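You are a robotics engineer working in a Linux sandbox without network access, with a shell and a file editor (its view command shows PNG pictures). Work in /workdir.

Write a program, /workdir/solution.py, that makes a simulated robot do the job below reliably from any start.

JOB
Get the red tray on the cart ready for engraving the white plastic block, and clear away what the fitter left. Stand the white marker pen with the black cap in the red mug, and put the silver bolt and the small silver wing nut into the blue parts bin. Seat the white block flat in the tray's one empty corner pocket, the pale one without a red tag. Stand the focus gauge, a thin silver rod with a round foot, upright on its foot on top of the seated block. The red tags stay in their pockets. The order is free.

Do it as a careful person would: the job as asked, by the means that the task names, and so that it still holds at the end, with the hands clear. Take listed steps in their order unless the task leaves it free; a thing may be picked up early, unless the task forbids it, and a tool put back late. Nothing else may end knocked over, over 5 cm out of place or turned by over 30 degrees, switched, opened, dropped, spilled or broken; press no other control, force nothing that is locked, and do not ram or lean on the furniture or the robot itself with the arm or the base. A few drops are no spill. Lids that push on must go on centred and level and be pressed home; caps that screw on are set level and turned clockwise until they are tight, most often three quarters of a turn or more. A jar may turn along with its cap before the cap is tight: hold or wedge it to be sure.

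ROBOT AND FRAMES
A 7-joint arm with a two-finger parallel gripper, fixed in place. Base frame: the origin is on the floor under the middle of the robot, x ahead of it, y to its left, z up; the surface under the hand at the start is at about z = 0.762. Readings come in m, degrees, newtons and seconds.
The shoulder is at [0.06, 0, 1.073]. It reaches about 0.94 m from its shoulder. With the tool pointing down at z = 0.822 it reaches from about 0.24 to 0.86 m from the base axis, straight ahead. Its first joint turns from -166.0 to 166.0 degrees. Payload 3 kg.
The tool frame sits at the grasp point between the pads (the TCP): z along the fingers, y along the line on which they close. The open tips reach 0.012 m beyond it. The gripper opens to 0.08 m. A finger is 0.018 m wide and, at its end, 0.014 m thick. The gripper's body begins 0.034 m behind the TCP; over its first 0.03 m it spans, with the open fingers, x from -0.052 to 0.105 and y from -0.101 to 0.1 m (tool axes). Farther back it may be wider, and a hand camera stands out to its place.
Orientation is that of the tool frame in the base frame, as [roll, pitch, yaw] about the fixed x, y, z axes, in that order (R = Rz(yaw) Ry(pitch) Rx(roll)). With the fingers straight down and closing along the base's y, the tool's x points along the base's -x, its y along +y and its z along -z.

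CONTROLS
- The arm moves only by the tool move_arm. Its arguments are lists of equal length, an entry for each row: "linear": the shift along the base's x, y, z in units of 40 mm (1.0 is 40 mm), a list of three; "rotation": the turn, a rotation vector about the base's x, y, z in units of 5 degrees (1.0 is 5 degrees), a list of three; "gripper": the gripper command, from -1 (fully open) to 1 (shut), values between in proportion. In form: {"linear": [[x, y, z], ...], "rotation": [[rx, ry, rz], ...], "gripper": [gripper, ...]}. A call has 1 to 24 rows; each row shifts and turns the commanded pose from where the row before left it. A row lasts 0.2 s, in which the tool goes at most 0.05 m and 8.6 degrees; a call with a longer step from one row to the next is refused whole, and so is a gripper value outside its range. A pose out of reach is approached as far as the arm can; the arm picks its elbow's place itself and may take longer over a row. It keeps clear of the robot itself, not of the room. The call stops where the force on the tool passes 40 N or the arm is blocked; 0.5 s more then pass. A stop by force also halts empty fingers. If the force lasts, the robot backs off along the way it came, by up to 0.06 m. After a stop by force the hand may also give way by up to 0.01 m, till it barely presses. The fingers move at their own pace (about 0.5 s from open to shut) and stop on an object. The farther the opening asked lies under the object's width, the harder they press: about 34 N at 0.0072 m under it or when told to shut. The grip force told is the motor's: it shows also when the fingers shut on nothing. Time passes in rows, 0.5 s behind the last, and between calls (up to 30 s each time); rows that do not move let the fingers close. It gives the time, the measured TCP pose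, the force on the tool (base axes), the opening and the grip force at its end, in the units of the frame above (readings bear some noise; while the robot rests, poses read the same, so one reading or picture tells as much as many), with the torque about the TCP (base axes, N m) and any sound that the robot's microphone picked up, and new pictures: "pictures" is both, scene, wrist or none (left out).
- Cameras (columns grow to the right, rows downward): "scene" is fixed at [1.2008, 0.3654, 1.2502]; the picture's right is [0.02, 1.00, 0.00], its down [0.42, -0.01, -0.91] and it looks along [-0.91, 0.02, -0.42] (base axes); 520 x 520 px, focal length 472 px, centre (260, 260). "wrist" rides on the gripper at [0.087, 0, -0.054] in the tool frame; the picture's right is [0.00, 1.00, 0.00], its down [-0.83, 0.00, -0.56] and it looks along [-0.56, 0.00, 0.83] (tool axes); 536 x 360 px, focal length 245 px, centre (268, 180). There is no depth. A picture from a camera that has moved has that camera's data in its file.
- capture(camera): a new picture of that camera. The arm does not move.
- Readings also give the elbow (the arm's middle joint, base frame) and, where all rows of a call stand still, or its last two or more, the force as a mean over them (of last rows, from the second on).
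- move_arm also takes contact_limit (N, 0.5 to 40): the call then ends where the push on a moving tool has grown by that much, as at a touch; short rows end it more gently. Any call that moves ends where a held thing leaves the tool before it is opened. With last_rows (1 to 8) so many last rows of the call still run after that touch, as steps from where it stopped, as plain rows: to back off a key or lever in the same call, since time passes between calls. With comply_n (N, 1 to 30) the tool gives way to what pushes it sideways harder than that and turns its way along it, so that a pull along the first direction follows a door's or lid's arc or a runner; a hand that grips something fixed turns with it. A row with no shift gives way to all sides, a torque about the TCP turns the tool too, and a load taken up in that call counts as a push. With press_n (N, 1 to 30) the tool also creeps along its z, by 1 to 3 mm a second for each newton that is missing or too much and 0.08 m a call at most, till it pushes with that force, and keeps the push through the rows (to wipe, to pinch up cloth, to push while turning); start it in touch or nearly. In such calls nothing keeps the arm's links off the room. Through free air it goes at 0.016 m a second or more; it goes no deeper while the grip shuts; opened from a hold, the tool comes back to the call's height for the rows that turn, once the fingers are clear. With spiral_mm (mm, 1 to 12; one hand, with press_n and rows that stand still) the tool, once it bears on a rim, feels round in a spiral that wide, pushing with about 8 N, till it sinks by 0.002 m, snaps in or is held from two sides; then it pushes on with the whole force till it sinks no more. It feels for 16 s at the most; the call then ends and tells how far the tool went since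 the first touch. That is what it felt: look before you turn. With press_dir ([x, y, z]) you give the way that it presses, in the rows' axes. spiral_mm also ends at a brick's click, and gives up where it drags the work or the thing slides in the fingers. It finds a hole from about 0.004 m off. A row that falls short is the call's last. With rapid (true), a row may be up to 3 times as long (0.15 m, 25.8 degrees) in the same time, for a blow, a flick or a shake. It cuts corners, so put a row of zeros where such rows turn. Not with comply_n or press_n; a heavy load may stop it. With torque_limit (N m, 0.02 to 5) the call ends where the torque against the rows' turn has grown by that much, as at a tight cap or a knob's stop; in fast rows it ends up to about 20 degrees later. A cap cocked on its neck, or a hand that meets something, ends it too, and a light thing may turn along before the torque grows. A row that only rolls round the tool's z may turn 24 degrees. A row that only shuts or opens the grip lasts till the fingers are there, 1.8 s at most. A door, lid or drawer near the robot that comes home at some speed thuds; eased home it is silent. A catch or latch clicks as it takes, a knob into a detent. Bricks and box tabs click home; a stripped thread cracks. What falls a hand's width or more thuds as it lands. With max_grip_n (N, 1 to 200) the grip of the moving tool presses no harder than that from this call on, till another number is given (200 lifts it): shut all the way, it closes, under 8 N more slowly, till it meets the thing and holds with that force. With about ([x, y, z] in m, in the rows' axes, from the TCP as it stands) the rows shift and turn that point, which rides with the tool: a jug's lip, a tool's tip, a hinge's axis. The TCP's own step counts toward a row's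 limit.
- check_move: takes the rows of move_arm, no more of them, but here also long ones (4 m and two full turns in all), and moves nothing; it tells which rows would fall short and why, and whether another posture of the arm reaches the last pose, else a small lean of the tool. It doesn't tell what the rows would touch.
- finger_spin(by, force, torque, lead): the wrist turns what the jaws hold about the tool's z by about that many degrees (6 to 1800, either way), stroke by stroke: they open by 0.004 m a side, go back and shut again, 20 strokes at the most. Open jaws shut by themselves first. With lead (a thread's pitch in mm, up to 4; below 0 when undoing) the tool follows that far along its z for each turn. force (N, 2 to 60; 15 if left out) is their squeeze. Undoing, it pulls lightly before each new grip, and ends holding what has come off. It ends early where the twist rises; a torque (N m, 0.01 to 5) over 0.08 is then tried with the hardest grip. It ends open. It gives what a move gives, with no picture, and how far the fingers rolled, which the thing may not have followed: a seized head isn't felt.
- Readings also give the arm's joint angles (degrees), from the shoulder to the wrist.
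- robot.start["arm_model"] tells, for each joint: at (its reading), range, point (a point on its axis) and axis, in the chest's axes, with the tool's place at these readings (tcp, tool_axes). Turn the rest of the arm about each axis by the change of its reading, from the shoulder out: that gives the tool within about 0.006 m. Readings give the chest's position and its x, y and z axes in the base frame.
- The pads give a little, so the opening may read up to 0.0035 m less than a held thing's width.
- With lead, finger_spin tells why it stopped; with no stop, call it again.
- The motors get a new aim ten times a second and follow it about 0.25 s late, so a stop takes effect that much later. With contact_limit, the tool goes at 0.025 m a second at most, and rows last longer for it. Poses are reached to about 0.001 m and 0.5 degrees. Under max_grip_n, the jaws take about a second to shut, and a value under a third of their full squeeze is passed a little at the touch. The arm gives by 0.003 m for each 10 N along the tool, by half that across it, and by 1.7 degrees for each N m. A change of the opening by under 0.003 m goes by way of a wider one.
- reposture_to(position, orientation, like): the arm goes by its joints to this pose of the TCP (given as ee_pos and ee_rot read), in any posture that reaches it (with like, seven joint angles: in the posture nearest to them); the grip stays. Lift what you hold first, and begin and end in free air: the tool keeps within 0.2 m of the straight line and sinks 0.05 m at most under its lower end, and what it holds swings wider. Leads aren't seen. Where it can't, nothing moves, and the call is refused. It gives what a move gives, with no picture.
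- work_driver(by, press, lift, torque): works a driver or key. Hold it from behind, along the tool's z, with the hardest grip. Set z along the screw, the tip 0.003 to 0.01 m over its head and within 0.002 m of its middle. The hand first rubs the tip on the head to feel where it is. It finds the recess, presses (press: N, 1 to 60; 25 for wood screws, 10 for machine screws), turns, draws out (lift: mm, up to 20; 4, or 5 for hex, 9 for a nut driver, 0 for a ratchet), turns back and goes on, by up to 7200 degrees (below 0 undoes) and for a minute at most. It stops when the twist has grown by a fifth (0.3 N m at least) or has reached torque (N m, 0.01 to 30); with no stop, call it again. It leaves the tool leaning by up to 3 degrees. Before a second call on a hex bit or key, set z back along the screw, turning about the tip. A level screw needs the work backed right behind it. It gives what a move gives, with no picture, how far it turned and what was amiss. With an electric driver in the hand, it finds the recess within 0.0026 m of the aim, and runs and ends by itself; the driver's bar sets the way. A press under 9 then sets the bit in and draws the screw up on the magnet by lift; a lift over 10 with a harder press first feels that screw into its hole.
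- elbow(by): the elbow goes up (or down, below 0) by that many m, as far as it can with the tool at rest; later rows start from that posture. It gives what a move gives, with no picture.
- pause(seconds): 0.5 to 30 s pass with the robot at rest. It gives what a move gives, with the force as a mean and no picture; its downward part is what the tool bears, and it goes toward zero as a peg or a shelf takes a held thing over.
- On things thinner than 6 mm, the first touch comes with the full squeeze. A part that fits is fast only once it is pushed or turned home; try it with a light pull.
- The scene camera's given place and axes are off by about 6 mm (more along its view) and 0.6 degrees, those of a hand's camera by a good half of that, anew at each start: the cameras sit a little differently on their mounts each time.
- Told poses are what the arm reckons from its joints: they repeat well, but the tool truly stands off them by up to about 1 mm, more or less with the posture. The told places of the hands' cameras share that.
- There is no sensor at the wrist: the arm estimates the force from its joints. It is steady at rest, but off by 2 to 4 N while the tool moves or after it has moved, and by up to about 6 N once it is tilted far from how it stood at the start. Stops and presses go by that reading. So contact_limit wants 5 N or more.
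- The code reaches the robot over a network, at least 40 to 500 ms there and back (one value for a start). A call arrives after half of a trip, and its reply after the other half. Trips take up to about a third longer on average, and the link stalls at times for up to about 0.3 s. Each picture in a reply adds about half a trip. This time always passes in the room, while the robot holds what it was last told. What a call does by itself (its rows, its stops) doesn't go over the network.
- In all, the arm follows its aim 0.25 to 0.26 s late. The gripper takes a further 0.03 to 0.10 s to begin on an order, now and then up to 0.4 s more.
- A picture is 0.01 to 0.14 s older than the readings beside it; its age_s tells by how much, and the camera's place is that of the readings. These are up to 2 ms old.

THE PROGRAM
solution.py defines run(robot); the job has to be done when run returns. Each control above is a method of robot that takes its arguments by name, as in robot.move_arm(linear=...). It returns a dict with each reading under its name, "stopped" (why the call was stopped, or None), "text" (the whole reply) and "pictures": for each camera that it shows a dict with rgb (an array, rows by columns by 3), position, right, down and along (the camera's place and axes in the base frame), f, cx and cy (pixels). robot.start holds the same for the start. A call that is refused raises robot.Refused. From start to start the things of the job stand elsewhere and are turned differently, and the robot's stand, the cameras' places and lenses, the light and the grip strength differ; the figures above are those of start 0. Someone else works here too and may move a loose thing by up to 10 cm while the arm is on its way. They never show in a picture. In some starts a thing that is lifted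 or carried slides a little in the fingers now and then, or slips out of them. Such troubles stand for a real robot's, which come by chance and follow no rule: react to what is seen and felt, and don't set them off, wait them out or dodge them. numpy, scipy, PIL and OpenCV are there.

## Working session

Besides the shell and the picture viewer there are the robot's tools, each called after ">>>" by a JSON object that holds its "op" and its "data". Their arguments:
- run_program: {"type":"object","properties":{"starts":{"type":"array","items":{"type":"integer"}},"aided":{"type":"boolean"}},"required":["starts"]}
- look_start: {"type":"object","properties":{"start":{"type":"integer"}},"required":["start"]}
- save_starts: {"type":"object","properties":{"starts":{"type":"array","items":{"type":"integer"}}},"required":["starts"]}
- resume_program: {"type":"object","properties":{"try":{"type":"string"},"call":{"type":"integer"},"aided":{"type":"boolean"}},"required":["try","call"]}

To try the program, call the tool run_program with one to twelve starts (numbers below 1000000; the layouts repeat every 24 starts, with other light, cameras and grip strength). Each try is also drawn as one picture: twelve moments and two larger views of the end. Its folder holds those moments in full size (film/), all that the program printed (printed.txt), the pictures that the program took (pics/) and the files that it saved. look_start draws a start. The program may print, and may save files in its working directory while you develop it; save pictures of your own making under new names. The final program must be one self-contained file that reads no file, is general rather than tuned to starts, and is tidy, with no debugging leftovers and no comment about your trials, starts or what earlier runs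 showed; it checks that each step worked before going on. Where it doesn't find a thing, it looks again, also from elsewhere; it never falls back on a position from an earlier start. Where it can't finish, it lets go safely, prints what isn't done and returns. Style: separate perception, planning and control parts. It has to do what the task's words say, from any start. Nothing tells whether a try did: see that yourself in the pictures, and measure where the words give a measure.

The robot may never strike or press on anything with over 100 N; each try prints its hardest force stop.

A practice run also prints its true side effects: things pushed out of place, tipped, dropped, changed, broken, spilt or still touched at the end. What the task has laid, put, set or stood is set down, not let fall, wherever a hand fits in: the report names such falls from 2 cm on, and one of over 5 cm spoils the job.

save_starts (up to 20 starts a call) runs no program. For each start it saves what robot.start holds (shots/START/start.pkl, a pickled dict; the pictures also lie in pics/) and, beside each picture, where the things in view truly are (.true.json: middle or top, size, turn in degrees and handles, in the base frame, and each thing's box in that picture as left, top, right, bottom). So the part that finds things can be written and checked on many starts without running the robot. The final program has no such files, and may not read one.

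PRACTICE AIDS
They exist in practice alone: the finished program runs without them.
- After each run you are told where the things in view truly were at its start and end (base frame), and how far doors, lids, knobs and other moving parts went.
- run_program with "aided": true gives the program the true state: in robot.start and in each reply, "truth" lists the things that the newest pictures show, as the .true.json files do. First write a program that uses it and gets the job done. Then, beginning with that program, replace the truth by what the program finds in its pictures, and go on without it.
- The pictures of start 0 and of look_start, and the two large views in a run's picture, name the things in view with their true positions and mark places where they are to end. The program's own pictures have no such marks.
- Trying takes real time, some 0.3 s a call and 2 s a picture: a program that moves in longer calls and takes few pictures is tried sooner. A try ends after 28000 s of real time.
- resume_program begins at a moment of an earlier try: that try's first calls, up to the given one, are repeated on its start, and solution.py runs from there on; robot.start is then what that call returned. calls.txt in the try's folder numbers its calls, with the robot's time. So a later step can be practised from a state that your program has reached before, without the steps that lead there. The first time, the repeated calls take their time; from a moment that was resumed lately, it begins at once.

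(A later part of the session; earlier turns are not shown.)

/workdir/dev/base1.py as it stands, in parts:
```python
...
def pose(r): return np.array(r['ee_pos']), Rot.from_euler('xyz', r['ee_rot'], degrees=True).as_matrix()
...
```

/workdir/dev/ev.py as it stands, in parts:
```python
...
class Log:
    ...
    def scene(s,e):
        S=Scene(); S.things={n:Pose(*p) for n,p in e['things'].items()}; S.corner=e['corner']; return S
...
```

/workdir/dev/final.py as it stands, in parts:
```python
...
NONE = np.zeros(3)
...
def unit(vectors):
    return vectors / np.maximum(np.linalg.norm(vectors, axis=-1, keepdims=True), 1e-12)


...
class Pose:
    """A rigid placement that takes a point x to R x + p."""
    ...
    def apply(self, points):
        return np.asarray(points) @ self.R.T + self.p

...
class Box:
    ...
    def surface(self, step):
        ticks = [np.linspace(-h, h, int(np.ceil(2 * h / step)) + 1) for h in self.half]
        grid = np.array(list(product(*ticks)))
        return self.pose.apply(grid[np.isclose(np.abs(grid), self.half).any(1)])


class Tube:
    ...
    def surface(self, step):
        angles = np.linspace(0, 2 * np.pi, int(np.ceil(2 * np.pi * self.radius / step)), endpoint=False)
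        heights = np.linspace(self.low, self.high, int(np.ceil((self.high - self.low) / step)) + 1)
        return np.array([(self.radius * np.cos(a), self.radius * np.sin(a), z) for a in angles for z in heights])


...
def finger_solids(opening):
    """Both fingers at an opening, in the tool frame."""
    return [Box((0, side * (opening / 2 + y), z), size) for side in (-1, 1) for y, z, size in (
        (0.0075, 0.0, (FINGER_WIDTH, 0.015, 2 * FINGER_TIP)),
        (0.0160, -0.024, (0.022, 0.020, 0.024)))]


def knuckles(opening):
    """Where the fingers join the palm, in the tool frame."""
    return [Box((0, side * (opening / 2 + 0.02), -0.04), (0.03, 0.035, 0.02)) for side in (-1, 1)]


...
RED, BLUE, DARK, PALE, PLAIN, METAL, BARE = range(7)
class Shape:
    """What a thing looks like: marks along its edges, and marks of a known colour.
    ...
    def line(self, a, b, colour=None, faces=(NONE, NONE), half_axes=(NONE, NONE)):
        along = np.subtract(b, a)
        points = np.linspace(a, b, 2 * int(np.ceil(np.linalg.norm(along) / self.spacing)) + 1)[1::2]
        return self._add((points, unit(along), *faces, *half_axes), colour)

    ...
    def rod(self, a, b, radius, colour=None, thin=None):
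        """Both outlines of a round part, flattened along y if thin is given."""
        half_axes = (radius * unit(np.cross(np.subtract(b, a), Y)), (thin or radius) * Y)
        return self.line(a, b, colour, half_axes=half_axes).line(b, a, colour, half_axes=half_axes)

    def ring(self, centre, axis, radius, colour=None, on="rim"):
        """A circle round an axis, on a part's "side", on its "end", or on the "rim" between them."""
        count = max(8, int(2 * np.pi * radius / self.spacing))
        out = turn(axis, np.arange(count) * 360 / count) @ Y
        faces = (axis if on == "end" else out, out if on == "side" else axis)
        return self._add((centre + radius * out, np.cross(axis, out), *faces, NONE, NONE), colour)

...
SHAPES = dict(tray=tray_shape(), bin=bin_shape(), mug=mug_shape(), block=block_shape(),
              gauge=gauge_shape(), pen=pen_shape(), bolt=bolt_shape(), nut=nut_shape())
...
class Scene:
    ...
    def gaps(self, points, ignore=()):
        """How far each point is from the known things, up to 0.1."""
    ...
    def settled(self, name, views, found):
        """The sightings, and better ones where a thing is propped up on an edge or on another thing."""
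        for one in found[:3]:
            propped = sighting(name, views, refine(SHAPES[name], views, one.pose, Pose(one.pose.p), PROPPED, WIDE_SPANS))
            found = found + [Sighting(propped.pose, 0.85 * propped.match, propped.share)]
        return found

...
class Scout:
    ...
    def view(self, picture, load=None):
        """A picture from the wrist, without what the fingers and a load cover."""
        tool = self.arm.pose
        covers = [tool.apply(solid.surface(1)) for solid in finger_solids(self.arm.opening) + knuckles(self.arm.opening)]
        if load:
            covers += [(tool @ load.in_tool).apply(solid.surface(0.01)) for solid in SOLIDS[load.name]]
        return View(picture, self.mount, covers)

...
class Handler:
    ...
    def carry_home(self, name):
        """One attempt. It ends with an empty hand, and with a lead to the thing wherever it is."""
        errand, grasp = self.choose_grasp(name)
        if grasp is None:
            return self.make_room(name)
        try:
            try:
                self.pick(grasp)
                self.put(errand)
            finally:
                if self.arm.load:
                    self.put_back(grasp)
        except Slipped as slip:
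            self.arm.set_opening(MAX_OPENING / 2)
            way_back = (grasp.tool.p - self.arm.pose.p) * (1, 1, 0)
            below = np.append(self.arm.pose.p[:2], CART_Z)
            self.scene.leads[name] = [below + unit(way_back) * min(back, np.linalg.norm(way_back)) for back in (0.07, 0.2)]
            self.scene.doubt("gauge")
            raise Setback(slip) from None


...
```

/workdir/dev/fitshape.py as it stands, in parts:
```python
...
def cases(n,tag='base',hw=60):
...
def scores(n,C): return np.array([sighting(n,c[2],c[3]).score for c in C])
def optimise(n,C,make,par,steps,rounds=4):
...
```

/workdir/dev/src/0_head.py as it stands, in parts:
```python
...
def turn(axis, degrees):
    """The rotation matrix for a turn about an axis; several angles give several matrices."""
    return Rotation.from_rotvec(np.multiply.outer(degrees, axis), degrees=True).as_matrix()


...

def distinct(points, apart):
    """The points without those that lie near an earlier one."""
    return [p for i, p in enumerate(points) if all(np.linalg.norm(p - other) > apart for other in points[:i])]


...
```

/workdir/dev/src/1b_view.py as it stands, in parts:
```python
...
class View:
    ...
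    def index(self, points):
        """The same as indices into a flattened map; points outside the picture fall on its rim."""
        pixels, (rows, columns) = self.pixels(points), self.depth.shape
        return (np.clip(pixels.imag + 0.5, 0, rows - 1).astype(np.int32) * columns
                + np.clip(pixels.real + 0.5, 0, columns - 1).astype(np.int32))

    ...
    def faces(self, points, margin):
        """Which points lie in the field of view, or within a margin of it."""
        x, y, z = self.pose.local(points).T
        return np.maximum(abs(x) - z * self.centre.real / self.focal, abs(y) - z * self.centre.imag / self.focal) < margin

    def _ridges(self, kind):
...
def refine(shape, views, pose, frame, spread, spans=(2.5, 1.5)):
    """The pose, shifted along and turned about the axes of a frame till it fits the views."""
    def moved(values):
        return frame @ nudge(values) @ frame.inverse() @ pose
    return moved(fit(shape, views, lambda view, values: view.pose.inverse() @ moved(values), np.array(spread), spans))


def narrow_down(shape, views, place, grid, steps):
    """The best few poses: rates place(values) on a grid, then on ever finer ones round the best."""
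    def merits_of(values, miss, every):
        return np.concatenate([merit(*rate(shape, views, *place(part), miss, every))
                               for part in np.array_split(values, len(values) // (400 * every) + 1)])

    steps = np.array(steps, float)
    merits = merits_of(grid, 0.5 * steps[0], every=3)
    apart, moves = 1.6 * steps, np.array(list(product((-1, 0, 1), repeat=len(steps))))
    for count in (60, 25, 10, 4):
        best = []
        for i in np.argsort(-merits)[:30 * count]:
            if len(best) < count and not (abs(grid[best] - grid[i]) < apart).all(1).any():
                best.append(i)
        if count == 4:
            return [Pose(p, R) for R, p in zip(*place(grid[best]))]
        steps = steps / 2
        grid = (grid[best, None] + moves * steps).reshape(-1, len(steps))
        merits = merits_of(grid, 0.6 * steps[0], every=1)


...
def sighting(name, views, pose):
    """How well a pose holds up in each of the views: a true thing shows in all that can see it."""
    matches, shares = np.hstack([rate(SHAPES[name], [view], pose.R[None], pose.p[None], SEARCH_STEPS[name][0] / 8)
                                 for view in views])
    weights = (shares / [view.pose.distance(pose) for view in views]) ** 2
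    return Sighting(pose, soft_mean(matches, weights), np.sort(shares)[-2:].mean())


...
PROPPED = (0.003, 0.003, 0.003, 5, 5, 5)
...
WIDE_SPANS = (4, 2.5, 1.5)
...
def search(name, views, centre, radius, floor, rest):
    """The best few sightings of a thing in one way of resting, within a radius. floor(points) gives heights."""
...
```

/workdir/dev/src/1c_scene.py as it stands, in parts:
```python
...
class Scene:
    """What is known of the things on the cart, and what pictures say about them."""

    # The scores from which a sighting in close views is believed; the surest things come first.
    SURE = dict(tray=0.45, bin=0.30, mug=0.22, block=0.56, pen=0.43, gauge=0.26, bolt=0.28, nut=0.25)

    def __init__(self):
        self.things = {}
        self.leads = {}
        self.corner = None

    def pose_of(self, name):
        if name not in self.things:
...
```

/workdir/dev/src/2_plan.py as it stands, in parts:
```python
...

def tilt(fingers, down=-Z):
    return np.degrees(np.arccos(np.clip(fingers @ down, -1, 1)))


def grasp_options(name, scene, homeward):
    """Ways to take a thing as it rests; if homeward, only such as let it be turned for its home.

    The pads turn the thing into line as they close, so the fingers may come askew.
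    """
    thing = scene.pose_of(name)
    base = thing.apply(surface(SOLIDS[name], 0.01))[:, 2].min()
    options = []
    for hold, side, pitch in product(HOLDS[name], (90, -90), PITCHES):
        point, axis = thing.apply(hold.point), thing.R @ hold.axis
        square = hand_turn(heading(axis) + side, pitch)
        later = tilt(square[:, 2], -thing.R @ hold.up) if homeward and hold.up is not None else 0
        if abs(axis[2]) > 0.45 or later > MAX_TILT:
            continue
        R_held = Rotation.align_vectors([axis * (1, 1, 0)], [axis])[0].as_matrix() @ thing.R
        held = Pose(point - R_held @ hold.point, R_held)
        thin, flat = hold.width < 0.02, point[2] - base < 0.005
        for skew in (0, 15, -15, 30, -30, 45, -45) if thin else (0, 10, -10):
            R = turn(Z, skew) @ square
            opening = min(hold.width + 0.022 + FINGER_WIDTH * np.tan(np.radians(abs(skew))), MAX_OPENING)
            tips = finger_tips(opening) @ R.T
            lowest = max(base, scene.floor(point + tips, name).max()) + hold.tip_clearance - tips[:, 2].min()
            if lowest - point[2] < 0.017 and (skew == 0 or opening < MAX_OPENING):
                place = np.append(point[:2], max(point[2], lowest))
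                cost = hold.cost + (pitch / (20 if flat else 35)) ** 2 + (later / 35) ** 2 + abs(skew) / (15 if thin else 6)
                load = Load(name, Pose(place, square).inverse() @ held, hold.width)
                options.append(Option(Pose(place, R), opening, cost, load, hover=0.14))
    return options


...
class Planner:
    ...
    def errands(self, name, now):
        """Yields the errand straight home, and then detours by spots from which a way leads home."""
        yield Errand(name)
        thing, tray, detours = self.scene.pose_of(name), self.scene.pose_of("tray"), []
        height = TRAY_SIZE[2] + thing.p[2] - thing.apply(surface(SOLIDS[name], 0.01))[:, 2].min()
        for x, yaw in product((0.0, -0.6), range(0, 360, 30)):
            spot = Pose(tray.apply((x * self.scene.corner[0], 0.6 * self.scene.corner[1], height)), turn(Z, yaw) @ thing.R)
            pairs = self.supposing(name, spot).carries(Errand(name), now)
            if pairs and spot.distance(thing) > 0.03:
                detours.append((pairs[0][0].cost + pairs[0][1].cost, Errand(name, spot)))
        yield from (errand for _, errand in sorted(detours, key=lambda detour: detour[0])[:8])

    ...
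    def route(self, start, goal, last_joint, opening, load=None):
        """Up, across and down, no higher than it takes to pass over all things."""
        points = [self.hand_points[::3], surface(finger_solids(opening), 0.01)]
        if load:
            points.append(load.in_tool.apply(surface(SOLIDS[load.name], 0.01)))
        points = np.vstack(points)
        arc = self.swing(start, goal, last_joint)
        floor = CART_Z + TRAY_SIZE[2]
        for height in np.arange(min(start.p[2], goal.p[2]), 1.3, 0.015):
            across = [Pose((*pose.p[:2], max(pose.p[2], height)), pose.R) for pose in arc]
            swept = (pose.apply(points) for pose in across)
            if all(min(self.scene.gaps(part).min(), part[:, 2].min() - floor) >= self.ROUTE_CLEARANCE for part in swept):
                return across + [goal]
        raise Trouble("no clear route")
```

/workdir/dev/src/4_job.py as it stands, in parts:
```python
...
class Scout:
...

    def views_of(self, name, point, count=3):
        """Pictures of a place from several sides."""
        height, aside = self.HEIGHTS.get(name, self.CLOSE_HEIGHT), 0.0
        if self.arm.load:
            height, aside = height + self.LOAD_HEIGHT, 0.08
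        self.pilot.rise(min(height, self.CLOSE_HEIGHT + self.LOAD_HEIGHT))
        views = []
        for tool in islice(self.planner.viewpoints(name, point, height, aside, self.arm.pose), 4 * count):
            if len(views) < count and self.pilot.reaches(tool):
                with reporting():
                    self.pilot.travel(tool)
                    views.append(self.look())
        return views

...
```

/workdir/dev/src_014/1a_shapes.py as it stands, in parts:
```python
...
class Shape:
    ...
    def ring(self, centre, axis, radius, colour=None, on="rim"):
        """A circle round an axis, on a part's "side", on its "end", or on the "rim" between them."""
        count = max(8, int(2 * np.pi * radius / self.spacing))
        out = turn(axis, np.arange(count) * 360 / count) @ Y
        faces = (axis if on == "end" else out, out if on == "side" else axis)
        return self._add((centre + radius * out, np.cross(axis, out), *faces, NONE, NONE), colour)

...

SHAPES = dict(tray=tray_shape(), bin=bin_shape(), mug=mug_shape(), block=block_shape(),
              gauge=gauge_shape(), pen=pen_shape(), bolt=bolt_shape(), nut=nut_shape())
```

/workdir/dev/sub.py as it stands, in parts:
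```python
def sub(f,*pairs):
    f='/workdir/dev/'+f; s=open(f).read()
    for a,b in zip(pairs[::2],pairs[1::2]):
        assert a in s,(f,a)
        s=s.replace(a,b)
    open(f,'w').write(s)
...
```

```bash
cd /workdir/dev; export OMP_NUM_THREADS=1 OPENBLAS_NUM_THREADS=1; cat > t.py <<'EOF'
from fitshape import *
C=[c for c in cases('nut','base2')]
def make(r0=.0067,rb=.0075,rt=.0058,rh=.0033,zt=.009,x0=.008,z0=.008,x1=.0168,z1=.0168,w=.0033,th=.0018,cap=0.0,rm=.0046,zm=.8,b1=1.28,b2=1.7,bw=.0075,base=1,side=1):
    top = zt * Z
    shape = Shape(0.002, "metal")
    if side>0: shape.rod(NONE, top, r0)
    if base>0: shape.ring(NONE, -Z, rb)
    shape.ring(top, Z, rt)
    shape.ring(NONE, -Z, rh, on="end").ring(top, Z, rh, on="end").ring(zm * top, Z, rm, METAL)
    for s in (-1, 1):
        root, tip = np.array([(s * x0, 0, z0), (s * x1, 0, z1)])
        shape.rod(root, tip, w, thin=th).line(root, tip, METAL).line(tip, root, METAL)
        shape.rod(1.4 * root, tip, bw, BARE, thin=0.006).line(b1 * tip, b2 * tip, BARE)
    return shape
def show(tag):
    s=scores('nut',C); w=np.array([c[1] for c in C])
    print(tag,' | '.join(f"{k} {np.sort(s[w==k])[:4].round(2)} med {np.median(s[w==k]):.3f}" for k in('tray','cart','bin')),flush=True)
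SHAPES['nut']=make(); show('base')
for k in (dict(base=0),dict(side=0),dict(x1=.018,z1=.018),dict(x1=.0178,z1=.0168),dict(x1=.0168,z1=.0183),dict(b1=1.4,b2=1.8)):
    SHAPES['nut']=make(**k); show(k)
SHAPES['nut']=make()
optimise('nut',[c for c in C if c[1]!='bin'],make,dict(r0=.0067,rb=.0075,rt=.0058,rh=.0033,zt=.009,x0=.008,z0=.008,x1=.0168,z1=.0168,w=.0033,th=.0018,rm=.0046,zm=.8,b1=1.28,bw=.0075),dict(r0=.0004,rb=.0004,rt=.0003,rh=.0003,zt=.0005,x0=.0007,z0=.0007,x1=.0006,z1=.0006,w=.0003,th=.0003,rm=.0004,zm=.1,b1=.06,bw=.0007),2)
show('opt')
EOF
timeout 570 python t.py
```

```text
base tray [0.29 0.3  0.31 0.31] med 0.367 | cart [0.32 0.34 0.35 0.39] med 0.414 | bin [0.23 0.24 0.25 0.25] med 0.347
{'base': 0} tray [0.29 0.33 0.34 0.35] med 0.410 | cart [0.34 0.35 0.36 0.36] med 0.407 | bin [0.24 0.24 0.24 0.25] med 0.344
{'side': 0} tray [0.28 0.3  0.3  0.31] med 0.364 | cart [0.33 0.39 0.39 0.4 ] med 0.432 | bin [0.26 0.26 0.26 0.26] med 0.356
{'x1': 0.018, 'z1': 0.018} tray [0.28 0.29 0.3  0.3 ] med 0.361 | cart [0.32 0.32 0.34 0.37] med 0.395 | bin [0.22 0.24 0.24 0.25] med 0.337
{'x1': 0.0178, 'z1': 0.0168} tray [0.29 0.3  0.3  0.3 ] med 0.356 | cart [0.31 0.32 0.34 0.37] med 0.399 | bin [0.22 0.23 0.24 0.25] med 0.330
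{'x1': 0.0168, 'z1': 0.0183} tray [0.26 0.3  0.31 0.32] med 0.366 | cart [0.28 0.33 0.35 0.36] med 0.382 | bin [0.2  0.21 0.23 0.24] med 0.330
{'b1': 1.4, 'b2': 1.8} tray [0.29 0.29 0.31 0.31] med 0.370 | cart [0.32 0.33 0.35 0.39] med 0.410 | bin [0.22 0.23 0.24 0.26] med 0.345
0 0.435 0.446 {'r0': 0.0067, 'rb': 0.0035, 'rt': 0.0067, 'rh': 0.0027, 'zt': 0.0085, 'x0': 0.008, 'z0': 0.0087, 'x1': 0.0162, 'z1': 0.0168, 'w': 0.0033, 'th': 0.0021, 'rm': 0.005, 'zm': 0.8, 'b1': 1.34, 'bw': 0.0082}
1 0.458 0.461 {'r0': 0.0067, 'rb': 0.0035, 'rt': 0.0067, 'rh': 0.0027, 'zt': 0.0085, 'x0': 0.008, 'z0': 0.0094, 'x1': 0.0162, 'z1': 0.0174, 'w': 0.003, 'th': 0.0021, 'rm': 0.005, 'zm': 0.8, 'b1': 1.34, 'bw': 0.0131}
opt tray [0.28 0.35 0.43 0.43] med 0.498 | cart [0.32 0.34 0.34 0.34] med 0.408 | bin [0.21 0.21 0.23 0.23] med 0.316
```

```bash
cd /workdir/dev; export OMP_NUM_THREADS=1 OPENBLAS_NUM_THREADS=1; cat > /tmp/nutv.py <<'EOF'
def nut_shape():
    top = 0.0085 * Z
    shape = Shape(0.002, "metal").rod(NONE, top, 0.0067).ring(top, Z, 0.0065)
    shape.ring(NONE, -Z, 0.003, on="end").ring(top, Z, 0.003, on="end").ring(0.8 * top, Z, 0.005, METAL)
    for side in (-1, 1):
        root, tip = np.array([(side * 0.008, 0, 0.009), (side * 0.0162, 0, 0.017)])
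        shape.rod(root, tip, 0.0032, thin=0.002).line(root, tip, METAL).line(tip, root, METAL)
        shape.rod(1.4 * root, tip, 0.0085, BARE, thin=0.006).line(1.34 * tip, 1.7 * tip, BARE)
    return shape
SHAPES['nut']=nut_shape()
EOF
timeout 570 python bench.py v3 nut "$(cat /tmp/nutv.py)"
```

```text
nut TRUE  tray 50 med 0.48 | 0.37@15s31:26 0.38@17s50:7 0.41@17s51:7 0.42@15s33:7 0.42@15s31:7 0.42@16s59:7 0.43@12s42:7
nut TRUE  cart 16 med 0.36 | 0.30@12s46:37 0.31@14s46:138 0.32@12s46:30 0.32@12s46:24 0.33@14s46:53 0.34@14s46:56 0.35@17s50:24
nut TRUE  bin 48 med 0.30 | 0.18@15s33:25 0.19@17s60:31 0.20@16s48:25 0.21@17s58:25 0.21@16s44:25 0.21@12s37:25 0.23@14s29:25
nut false tray 67 med 0.19 | 0.26@17s56:6 0.26@10s0:6 0.24@14s26:6 0.24@17s52:6 0.24@15s30:6 0.23@11s20:6 0.23@17s51:6
nut false cart 90 med 0.16 | 0.22@15s35:3 0.22@12s46:63 0.21@12s37:27 0.21@17s52:3 0.21@14s29:3 0.20@17s60:57 0.20@12s43:51
nut false bin 10 med 0.20 | 0.27@16s47:30 0.22@11s17:21 0.21@12s42:27 0.20@11s11:9 0.20@17s60:15 0.19@12s43:24 0.19@15s35:54
269s
```

```bash
cd /workdir/dev; export OMP_NUM_THREADS=1 OPENBLAS_NUM_THREADS=1; cat > /tmp/nutv.py <<'EOF'
def nut_shape():
    top = 0.009 * Z
    shape = Shape(0.002, "metal").rod(NONE, top, 0.0067).ring(NONE, -Z, 0.0075, on="end").ring(top, Z, 0.0062)
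    shape.ring(NONE, -Z, 0.0033, on="end").ring(top, Z, 0.003, on="end").ring(0.8 * top, Z, 0.0048, METAL)
    for side in (-1, 1):
        root, tip = np.array([(side * 0.008, 0, 0.0085), (side * 0.0165, 0, 0.0168)])
        shape.rod(root, tip, 0.0033, thin=0.0019).line(root, tip, METAL).line(tip, root, METAL)
        shape.rod(1.4 * root, tip, 0.0078, BARE, thin=0.006).line(1.3 * tip, 1.7 * tip, BARE)
    return shape
SHAPES['nut']=nut_shape()
EOF
timeout 570 python bench.py v4 nut "$(cat /tmp/nutv.py)"
```

```text
nut TRUE  tray 50 med 0.46 | 0.33@17s50:7 0.35@17s51:7 0.39@16s41:7 0.39@16s59:7 0.40@15s31:26 0.41@15s31:7 0.41@16s44:7
nut TRUE  cart 16 med 0.36 | 0.30@14s46:138 0.30@12s46:30 0.32@14s46:56 0.33@14s46:53 0.34@12s46:23 0.35@17s50:24 0.36@12s46:37
nut TRUE  bin 48 med 0.31 | 0.17@15s33:25 0.20@16s44:25 0.20@16s48:25 0.21@17s58:25 0.22@17s56:25 0.22@17s60:31 0.23@17s54:25
nut false tray 64 med 0.18 | 0.23@12s46:6 0.22@14s46:6 0.21@14s29:6 0.21@17s51:6 0.21@15s30:6 0.21@17s54:6 0.21@16s47:21
nut false cart 90 med 0.16 | 0.23@17s60:57 0.21@14s26:45 0.21@15s35:3 0.20@14s29:3 0.20@12s37:27 0.20@12s43:51 0.20@12s46:63
nut false bin 10 med 0.18 | 0.27@16s47:30 0.21@11s17:21 0.20@12s43:24 0.19@17s60:15 0.18@11s11:24 0.18@11s11:9 0.18@12s42:27
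335s
```

```bash
cd /workdir/dev; cp -r src src_017; cat sub.py; cat > t.py <<'EOF'
from sub import *
new=open('/tmp/nutv.py').read().split("SHAPES['nut']")[0]
s=open('src/1a_shapes.py').read()
a=s.index('def nut_shape'); b=s.index('\n\nSHAPES = ')
s=s[:a]+new+s[b:]
s=s.replace('''        count = max(8, int(2 * np.pi * radius / self.spacing))
        out = turn(axis, np.arange(count) * 360 / count) @ Y''','''        marks = max(8, int(2 * np.pi * radius / self.spacing))
        out = turn(axis, np.arange(marks) * 360 / marks) @ Y''')
open('src/1a_shapes.py','w').write(s)
def rep(f,*pairs):
    s=open('src/'+f).read()
    for a,b in zip(pairs[::2],pairs[1::2]):
        assert a in s,(f,a); s=s.replace(a,b)
    open('src/'+f,'w').write(s)
rep('1c_scene.py','nut=0.25)','nut=0.26)')
rep('1b_view.py','for count in (60, 25, 10, 4):','for keep in (60, 25, 10, 4):','[:30 * count]','[:30 * keep]','len(best) < count and','len(best) < keep and','if count == 4:','if keep == 4:')
rep('4_job.py','def views_of(self, name, point, count=3):','def views_of(self, name, point, sides=3):','4 * count):','4 * sides):','len(views) < count and','len(views) < sides and')
rep('2_plan.py','''def tilt(fingers, down=-Z):
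    return np.degrees(np.arccos(np.clip(fingers @ down, -1, 1)))


''','','later = tilt(square[:, 2], -thing.R @ hold.up)','later = angle_between(square[:, 2], -thing.R @ hold.up)')
rep('0_head.py','''def distinct(points''','''def angle_between(a, b):
    return np.degrees(np.arccos(np.clip(a @ b, -1, 1)))


def distinct(points''')
EOF
python t.py; sh build.sh final; awk 'length>120{print FILENAME": "FNR": "length}' src/*.py; python - <<'EOF'
import re,ast
s=open('/workdir/solution.py').read()
print('triple blanks',[s[:m.start()].count('\n')+1 for m in re.finditer(r'\n\n\n\n',s)])
t=ast.parse(s)
names={}
for n in ast.walk(t):
    if isinstance(n,ast.Name): names[n.id]=names.get(n.id,0)+1
    if isinstance(n,ast.Attribute): names[n.attr]=names.get(n.attr,0)+1
for n in ast.walk(t):
    if isinstance(n,(ast.FunctionDef,ast.ClassDef)) and n.name not in names and not n.name.startswith('__'): print('unused def',n.name)
    if isinstance(n,ast.Name) and isinstance(n.ctx,ast.Store) and names[n.id]==1 and n.id!='_': print('unused name',n.id,n.lineno)
    if isinstance(n,ast.alias) and (n.asname or n.name) not in names: print('unused import',n.name)
L=s.split('\n')
for i,l in enumerate(L):
    if re.match(r'(def |class |@|# ====)',l) and i>2 and not L[i-1].startswith(('@','#')) and not(L[i-1]=='' and L[i-2]==''): print('spacing',i+1,l)
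EOF
```

```text
def sub(f,*pairs):
    f='/workdir/dev/'+f; s=open(f).read()
    for a,b in zip(pairs[::2],pairs[1::2]):
        assert a in s,(f,a)
        s=s.replace(a,b)
    open(f,'w').write(s)
def between(f,a,b,new):
    f='/workdir/dev/'+f; s=open(f).read(); i=s.index(a); j=s.index(b,i) if b else len(s); open(f,'w').write(s[:i]+new+s[j:])
ok 1721
src/1b_view.py: 98: 122
src/1c_scene.py: 129: 121
src/2_plan.py: 166: 124
src/2_plan.py: 318: 123
src/2_plan.py: 385: 121
src/4_job.py: 33: 121
src/4_job.py: 283: 123
triple blanks [204]
spacing 873 class Kinematics:
spacing 1257 # ======================================================================================
spacing 1261 class Setback(Trouble):
spacing 1399 @contextmanager
```

```bash
cd /workdir/dev; cat > t.py <<'EOF'
from sub import *
sub('src/1b_view.py','''        return np.maximum(abs(x) - z * self.centre.real / self.focal, abs(y) - z * self.centre.imag / self.focal) < margin
''','''        half = z * self.centre / self.focal
        return np.maximum(abs(x) - half.real, abs(y) - half.imag) < margin
''')
sub('src/1c_scene.py','''            propped = sighting(name, views, refine(SHAPES[name], views, one.pose, Pose(one.pose.p), PROPPED, WIDE_SPANS))
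''','''            pose = refine(SHAPES[name], views, one.pose, Pose(one.pose.p), PROPPED, WIDE_SPANS)
            propped = sighting(name, views, pose)
''')
sub('src/2_plan.py','''                cost = hold.cost + (pitch / (20 if flat else 35)) ** 2 + (later / 35) ** 2 + abs(skew) / (15 if thin else 6)
''','''                cost = (hold.cost + (pitch / (20 if flat else 35)) ** 2 + (later / 35) ** 2
                        + abs(skew) / (15 if thin else 6))
''','''            spot = Pose(tray.apply((x * self.scene.corner[0], 0.6 * self.scene.corner[1], height)), turn(Z, yaw) @ thing.R)
''','''            spot = Pose(tray.apply((*np.multiply((x, 0.6), self.scene.corner), height)), turn(Z, yaw) @ thing.R)
''','''            if all(min(self.scene.gaps(part).min(), part[:, 2].min() - floor) >= self.ROUTE_CLEARANCE for part in swept):
''','''            gaps = (min(self.scene.gaps(part).min(), part[:, 2].min() - floor) for part in swept)
            if all(gap >= self.ROUTE_CLEARANCE for gap in gaps):
''')
sub('src/4_job.py','''        tool = self.arm.pose
        covers = [tool.apply(solid.surface(1)) for solid in finger_solids(self.arm.opening) + knuckles(self.arm.opening)]
''','''        tool, opening = self.arm.pose, self.arm.opening
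        covers = [tool.apply(solid.surface(1)) for solid in finger_solids(opening) + knuckles(opening)]
''','''            self.scene.leads[name] = [below + unit(way_back) * min(back, np.linalg.norm(way_back)) for back in (0.07, 0.2)]
''','''            backs = np.minimum((0.07, 0.2), np.linalg.norm(way_back))
            self.scene.leads[name] = [below + back * unit(way_back) for back in backs]
''')
import glob
for f in glob.glob('src/*.py'):
    s=open(f).read().strip('\n')+'\n'
    if not f.endswith('0_head.py'): s='\n\n'+s
    s=s.replace('=\n\nclass','=\n\n\nclass').replace('=\n\n@','=\n\n\n@')
    open(f,'w').write(s)
EOF
python t.py; sh build.sh final; awk 'length>120{print FILENAME": "FNR": "length}' src/*.py; python - <<'EOF'
import re,ast
s=open('/workdir/solution.py').read()
print('triple blanks',[s[:m.start()].count('\n')+1 for m in re.finditer(r'\n\n\n\n',s)])
L=s.split('\n')
for i,l in enumerate(L):
    if re.match(r'(def |class |@|# ====)',l) and i>2 and not L[i-1].startswith(('@','#')) and not(L[i-1]=='' and L[i-2]==''): print('spacing',i+1,l)
print([l for l in L if re.search(r'open\(|pickle|truth|import os',l)])
EOF
diff <(cat src_017/*.py) final.py | head -150
```

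```text
ok 1729
triple blanks []
[]
60a61,64
> def angle_between(a, b):
>     return np.degrees(np.arccos(np.clip(a @ b, -1, 1)))
> 
> 
203d206
< 
252,253c255,256
<         count = max(8, int(2 * np.pi * radius / self.spacing))
<         out = turn(axis, np.arange(count) * 360 / count) @ Y
---
>         marks = max(8, int(2 * np.pi * radius / self.spacing))
>         out = turn(axis, np.arange(marks) * 360 / marks) @ Y
357,358c360,361
<     shape = Shape(0.002, "metal").rod(NONE, top, 0.0067).ring(NONE, -Z, 0.0075).ring(top, Z, 0.0058)
<     shape.ring(NONE, -Z, 0.0033, on="end").ring(top, Z, 0.0033, on="end").ring(0.8 * top, Z, 0.0046, METAL)
---
>     shape = Shape(0.002, "metal").rod(NONE, top, 0.0067).ring(NONE, -Z, 0.0075, on="end").ring(top, Z, 0.0062)
>     shape.ring(NONE, -Z, 0.0033, on="end").ring(top, Z, 0.003, on="end").ring(0.8 * top, Z, 0.0048, METAL)
360,362c363,365
<         root, tip = np.array([(side * 0.008, 0, 0.008), (side * 0.0168, 0, 0.0168)])
<         shape.rod(root, tip, 0.0033, thin=0.0018).line(root, tip, METAL).line(tip, root, METAL)
<         shape.rod(1.4 * root, tip, 0.0075, BARE, thin=0.006).line(1.28 * tip, 1.7 * tip, BARE)
---
>         root, tip = np.array([(side * 0.008, 0, 0.0085), (side * 0.0165, 0, 0.0168)])
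>         shape.rod(root, tip, 0.0033, thin=0.0019).line(root, tip, METAL).line(tip, root, METAL)
>         shape.rod(1.4 * root, tip, 0.0078, BARE, thin=0.006).line(1.3 * tip, 1.7 * tip, BARE)
465c468,469
<         return np.maximum(abs(x) - z * self.centre.real / self.focal, abs(y) - z * self.centre.imag / self.focal) < margin
---
>         half = z * self.centre / self.focal
>         return np.maximum(abs(x) - half.real, abs(y) - half.imag) < margin
588c592
<     for count in (60, 25, 10, 4):
---
>     for keep in (60, 25, 10, 4):
590,591c594,595
<         for i in np.argsort(-merits)[:30 * count]:
<             if len(best) < count and not (abs(grid[best] - grid[i]) < apart).all(1).any():
---
>         for i in np.argsort(-merits)[:30 * keep]:
>             if len(best) < keep and not (abs(grid[best] - grid[i]) < apart).all(1).any():
593c597
<         if count == 4:
---
>         if keep == 4:
702c706
<     SURE = dict(tray=0.45, bin=0.30, mug=0.22, block=0.56, pen=0.43, gauge=0.26, bolt=0.28, nut=0.25)
---
>     SURE = dict(tray=0.45, bin=0.30, mug=0.22, block=0.56, pen=0.43, gauge=0.26, bolt=0.28, nut=0.26)
821c825,826
<             propped = sighting(name, views, refine(SHAPES[name], views, one.pose, Pose(one.pose.p), PROPPED, WIDE_SPANS))
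---
>             pose = refine(SHAPES[name], views, one.pose, Pose(one.pose.p), PROPPED, WIDE_SPANS)
>             propped = sighting(name, views, pose)
868a874
> 
1006,1009d1011
< def tilt(fingers, down=-Z):
<     return np.degrees(np.arccos(np.clip(fingers @ down, -1, 1)))
< 
< 
1021c1023
<         later = tilt(square[:, 2], -thing.R @ hold.up) if homeward and hold.up is not None else 0
---
>         later = angle_between(square[:, 2], -thing.R @ hold.up) if homeward and hold.up is not None else 0
1034c1036,1037
<                 cost = hold.cost + (pitch / (20 if flat else 35)) ** 2 + (later / 35) ** 2 + abs(skew) / (15 if thin else 6)
---
>                 cost = (hold.cost + (pitch / (20 if flat else 35)) ** 2 + (later / 35) ** 2
>                         + abs(skew) / (15 if thin else 6))
1186c1189
<             spot = Pose(tray.apply((x * self.scene.corner[0], 0.6 * self.scene.corner[1], height)), turn(Z, yaw) @ thing.R)
---
>             spot = Pose(tray.apply((*np.multiply((x, 0.6), self.scene.corner), height)), turn(Z, yaw) @ thing.R)
1253c1256,1257
<             if all(min(self.scene.gaps(part).min(), part[:, 2].min() - floor) >= self.ROUTE_CLEARANCE for part in swept):
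---
>             gaps = (min(self.scene.gaps(part).min(), part[:, 2].min() - floor) for part in swept)
>             if all(gap >= self.ROUTE_CLEARANCE for gap in gaps):
1256a1261
> 
1260a1266
> 
1398a1405
> 
1424,1425c1431,1432
<         tool = self.arm.pose
<         covers = [tool.apply(solid.surface(1)) for solid in finger_solids(self.arm.opening) + knuckles(self.arm.opening)]
---
>         tool, opening = self.arm.pose, self.arm.opening
>         covers = [tool.apply(solid.surface(1)) for solid in finger_solids(opening) + knuckles(opening)]
1433c1440
<     def views_of(self, name, point, count=3):
---
>     def views_of(self, name, point, sides=3):
1440,1441c1447,1448
<         for tool in islice(self.planner.viewpoints(name, point, height, aside, self.arm.pose), 4 * count):
<             if len(views) < count and self.pilot.reaches(tool):
---
>         for tool in islice(self.planner.viewpoints(name, point, height, aside, self.arm.pose), 4 * sides):
>             if len(views) < sides and self.pilot.reaches(tool):
1675c1682,1683
<             self.scene.leads[name] = [below + unit(way_back) * min(back, np.linalg.norm(way_back)) for back in (0.07, 0.2)]
---
>             backs = np.minimum((0.07, 0.2), np.linalg.norm(way_back))
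>             self.scene.leads[name] = [below + back * unit(way_back) for back in backs]
```

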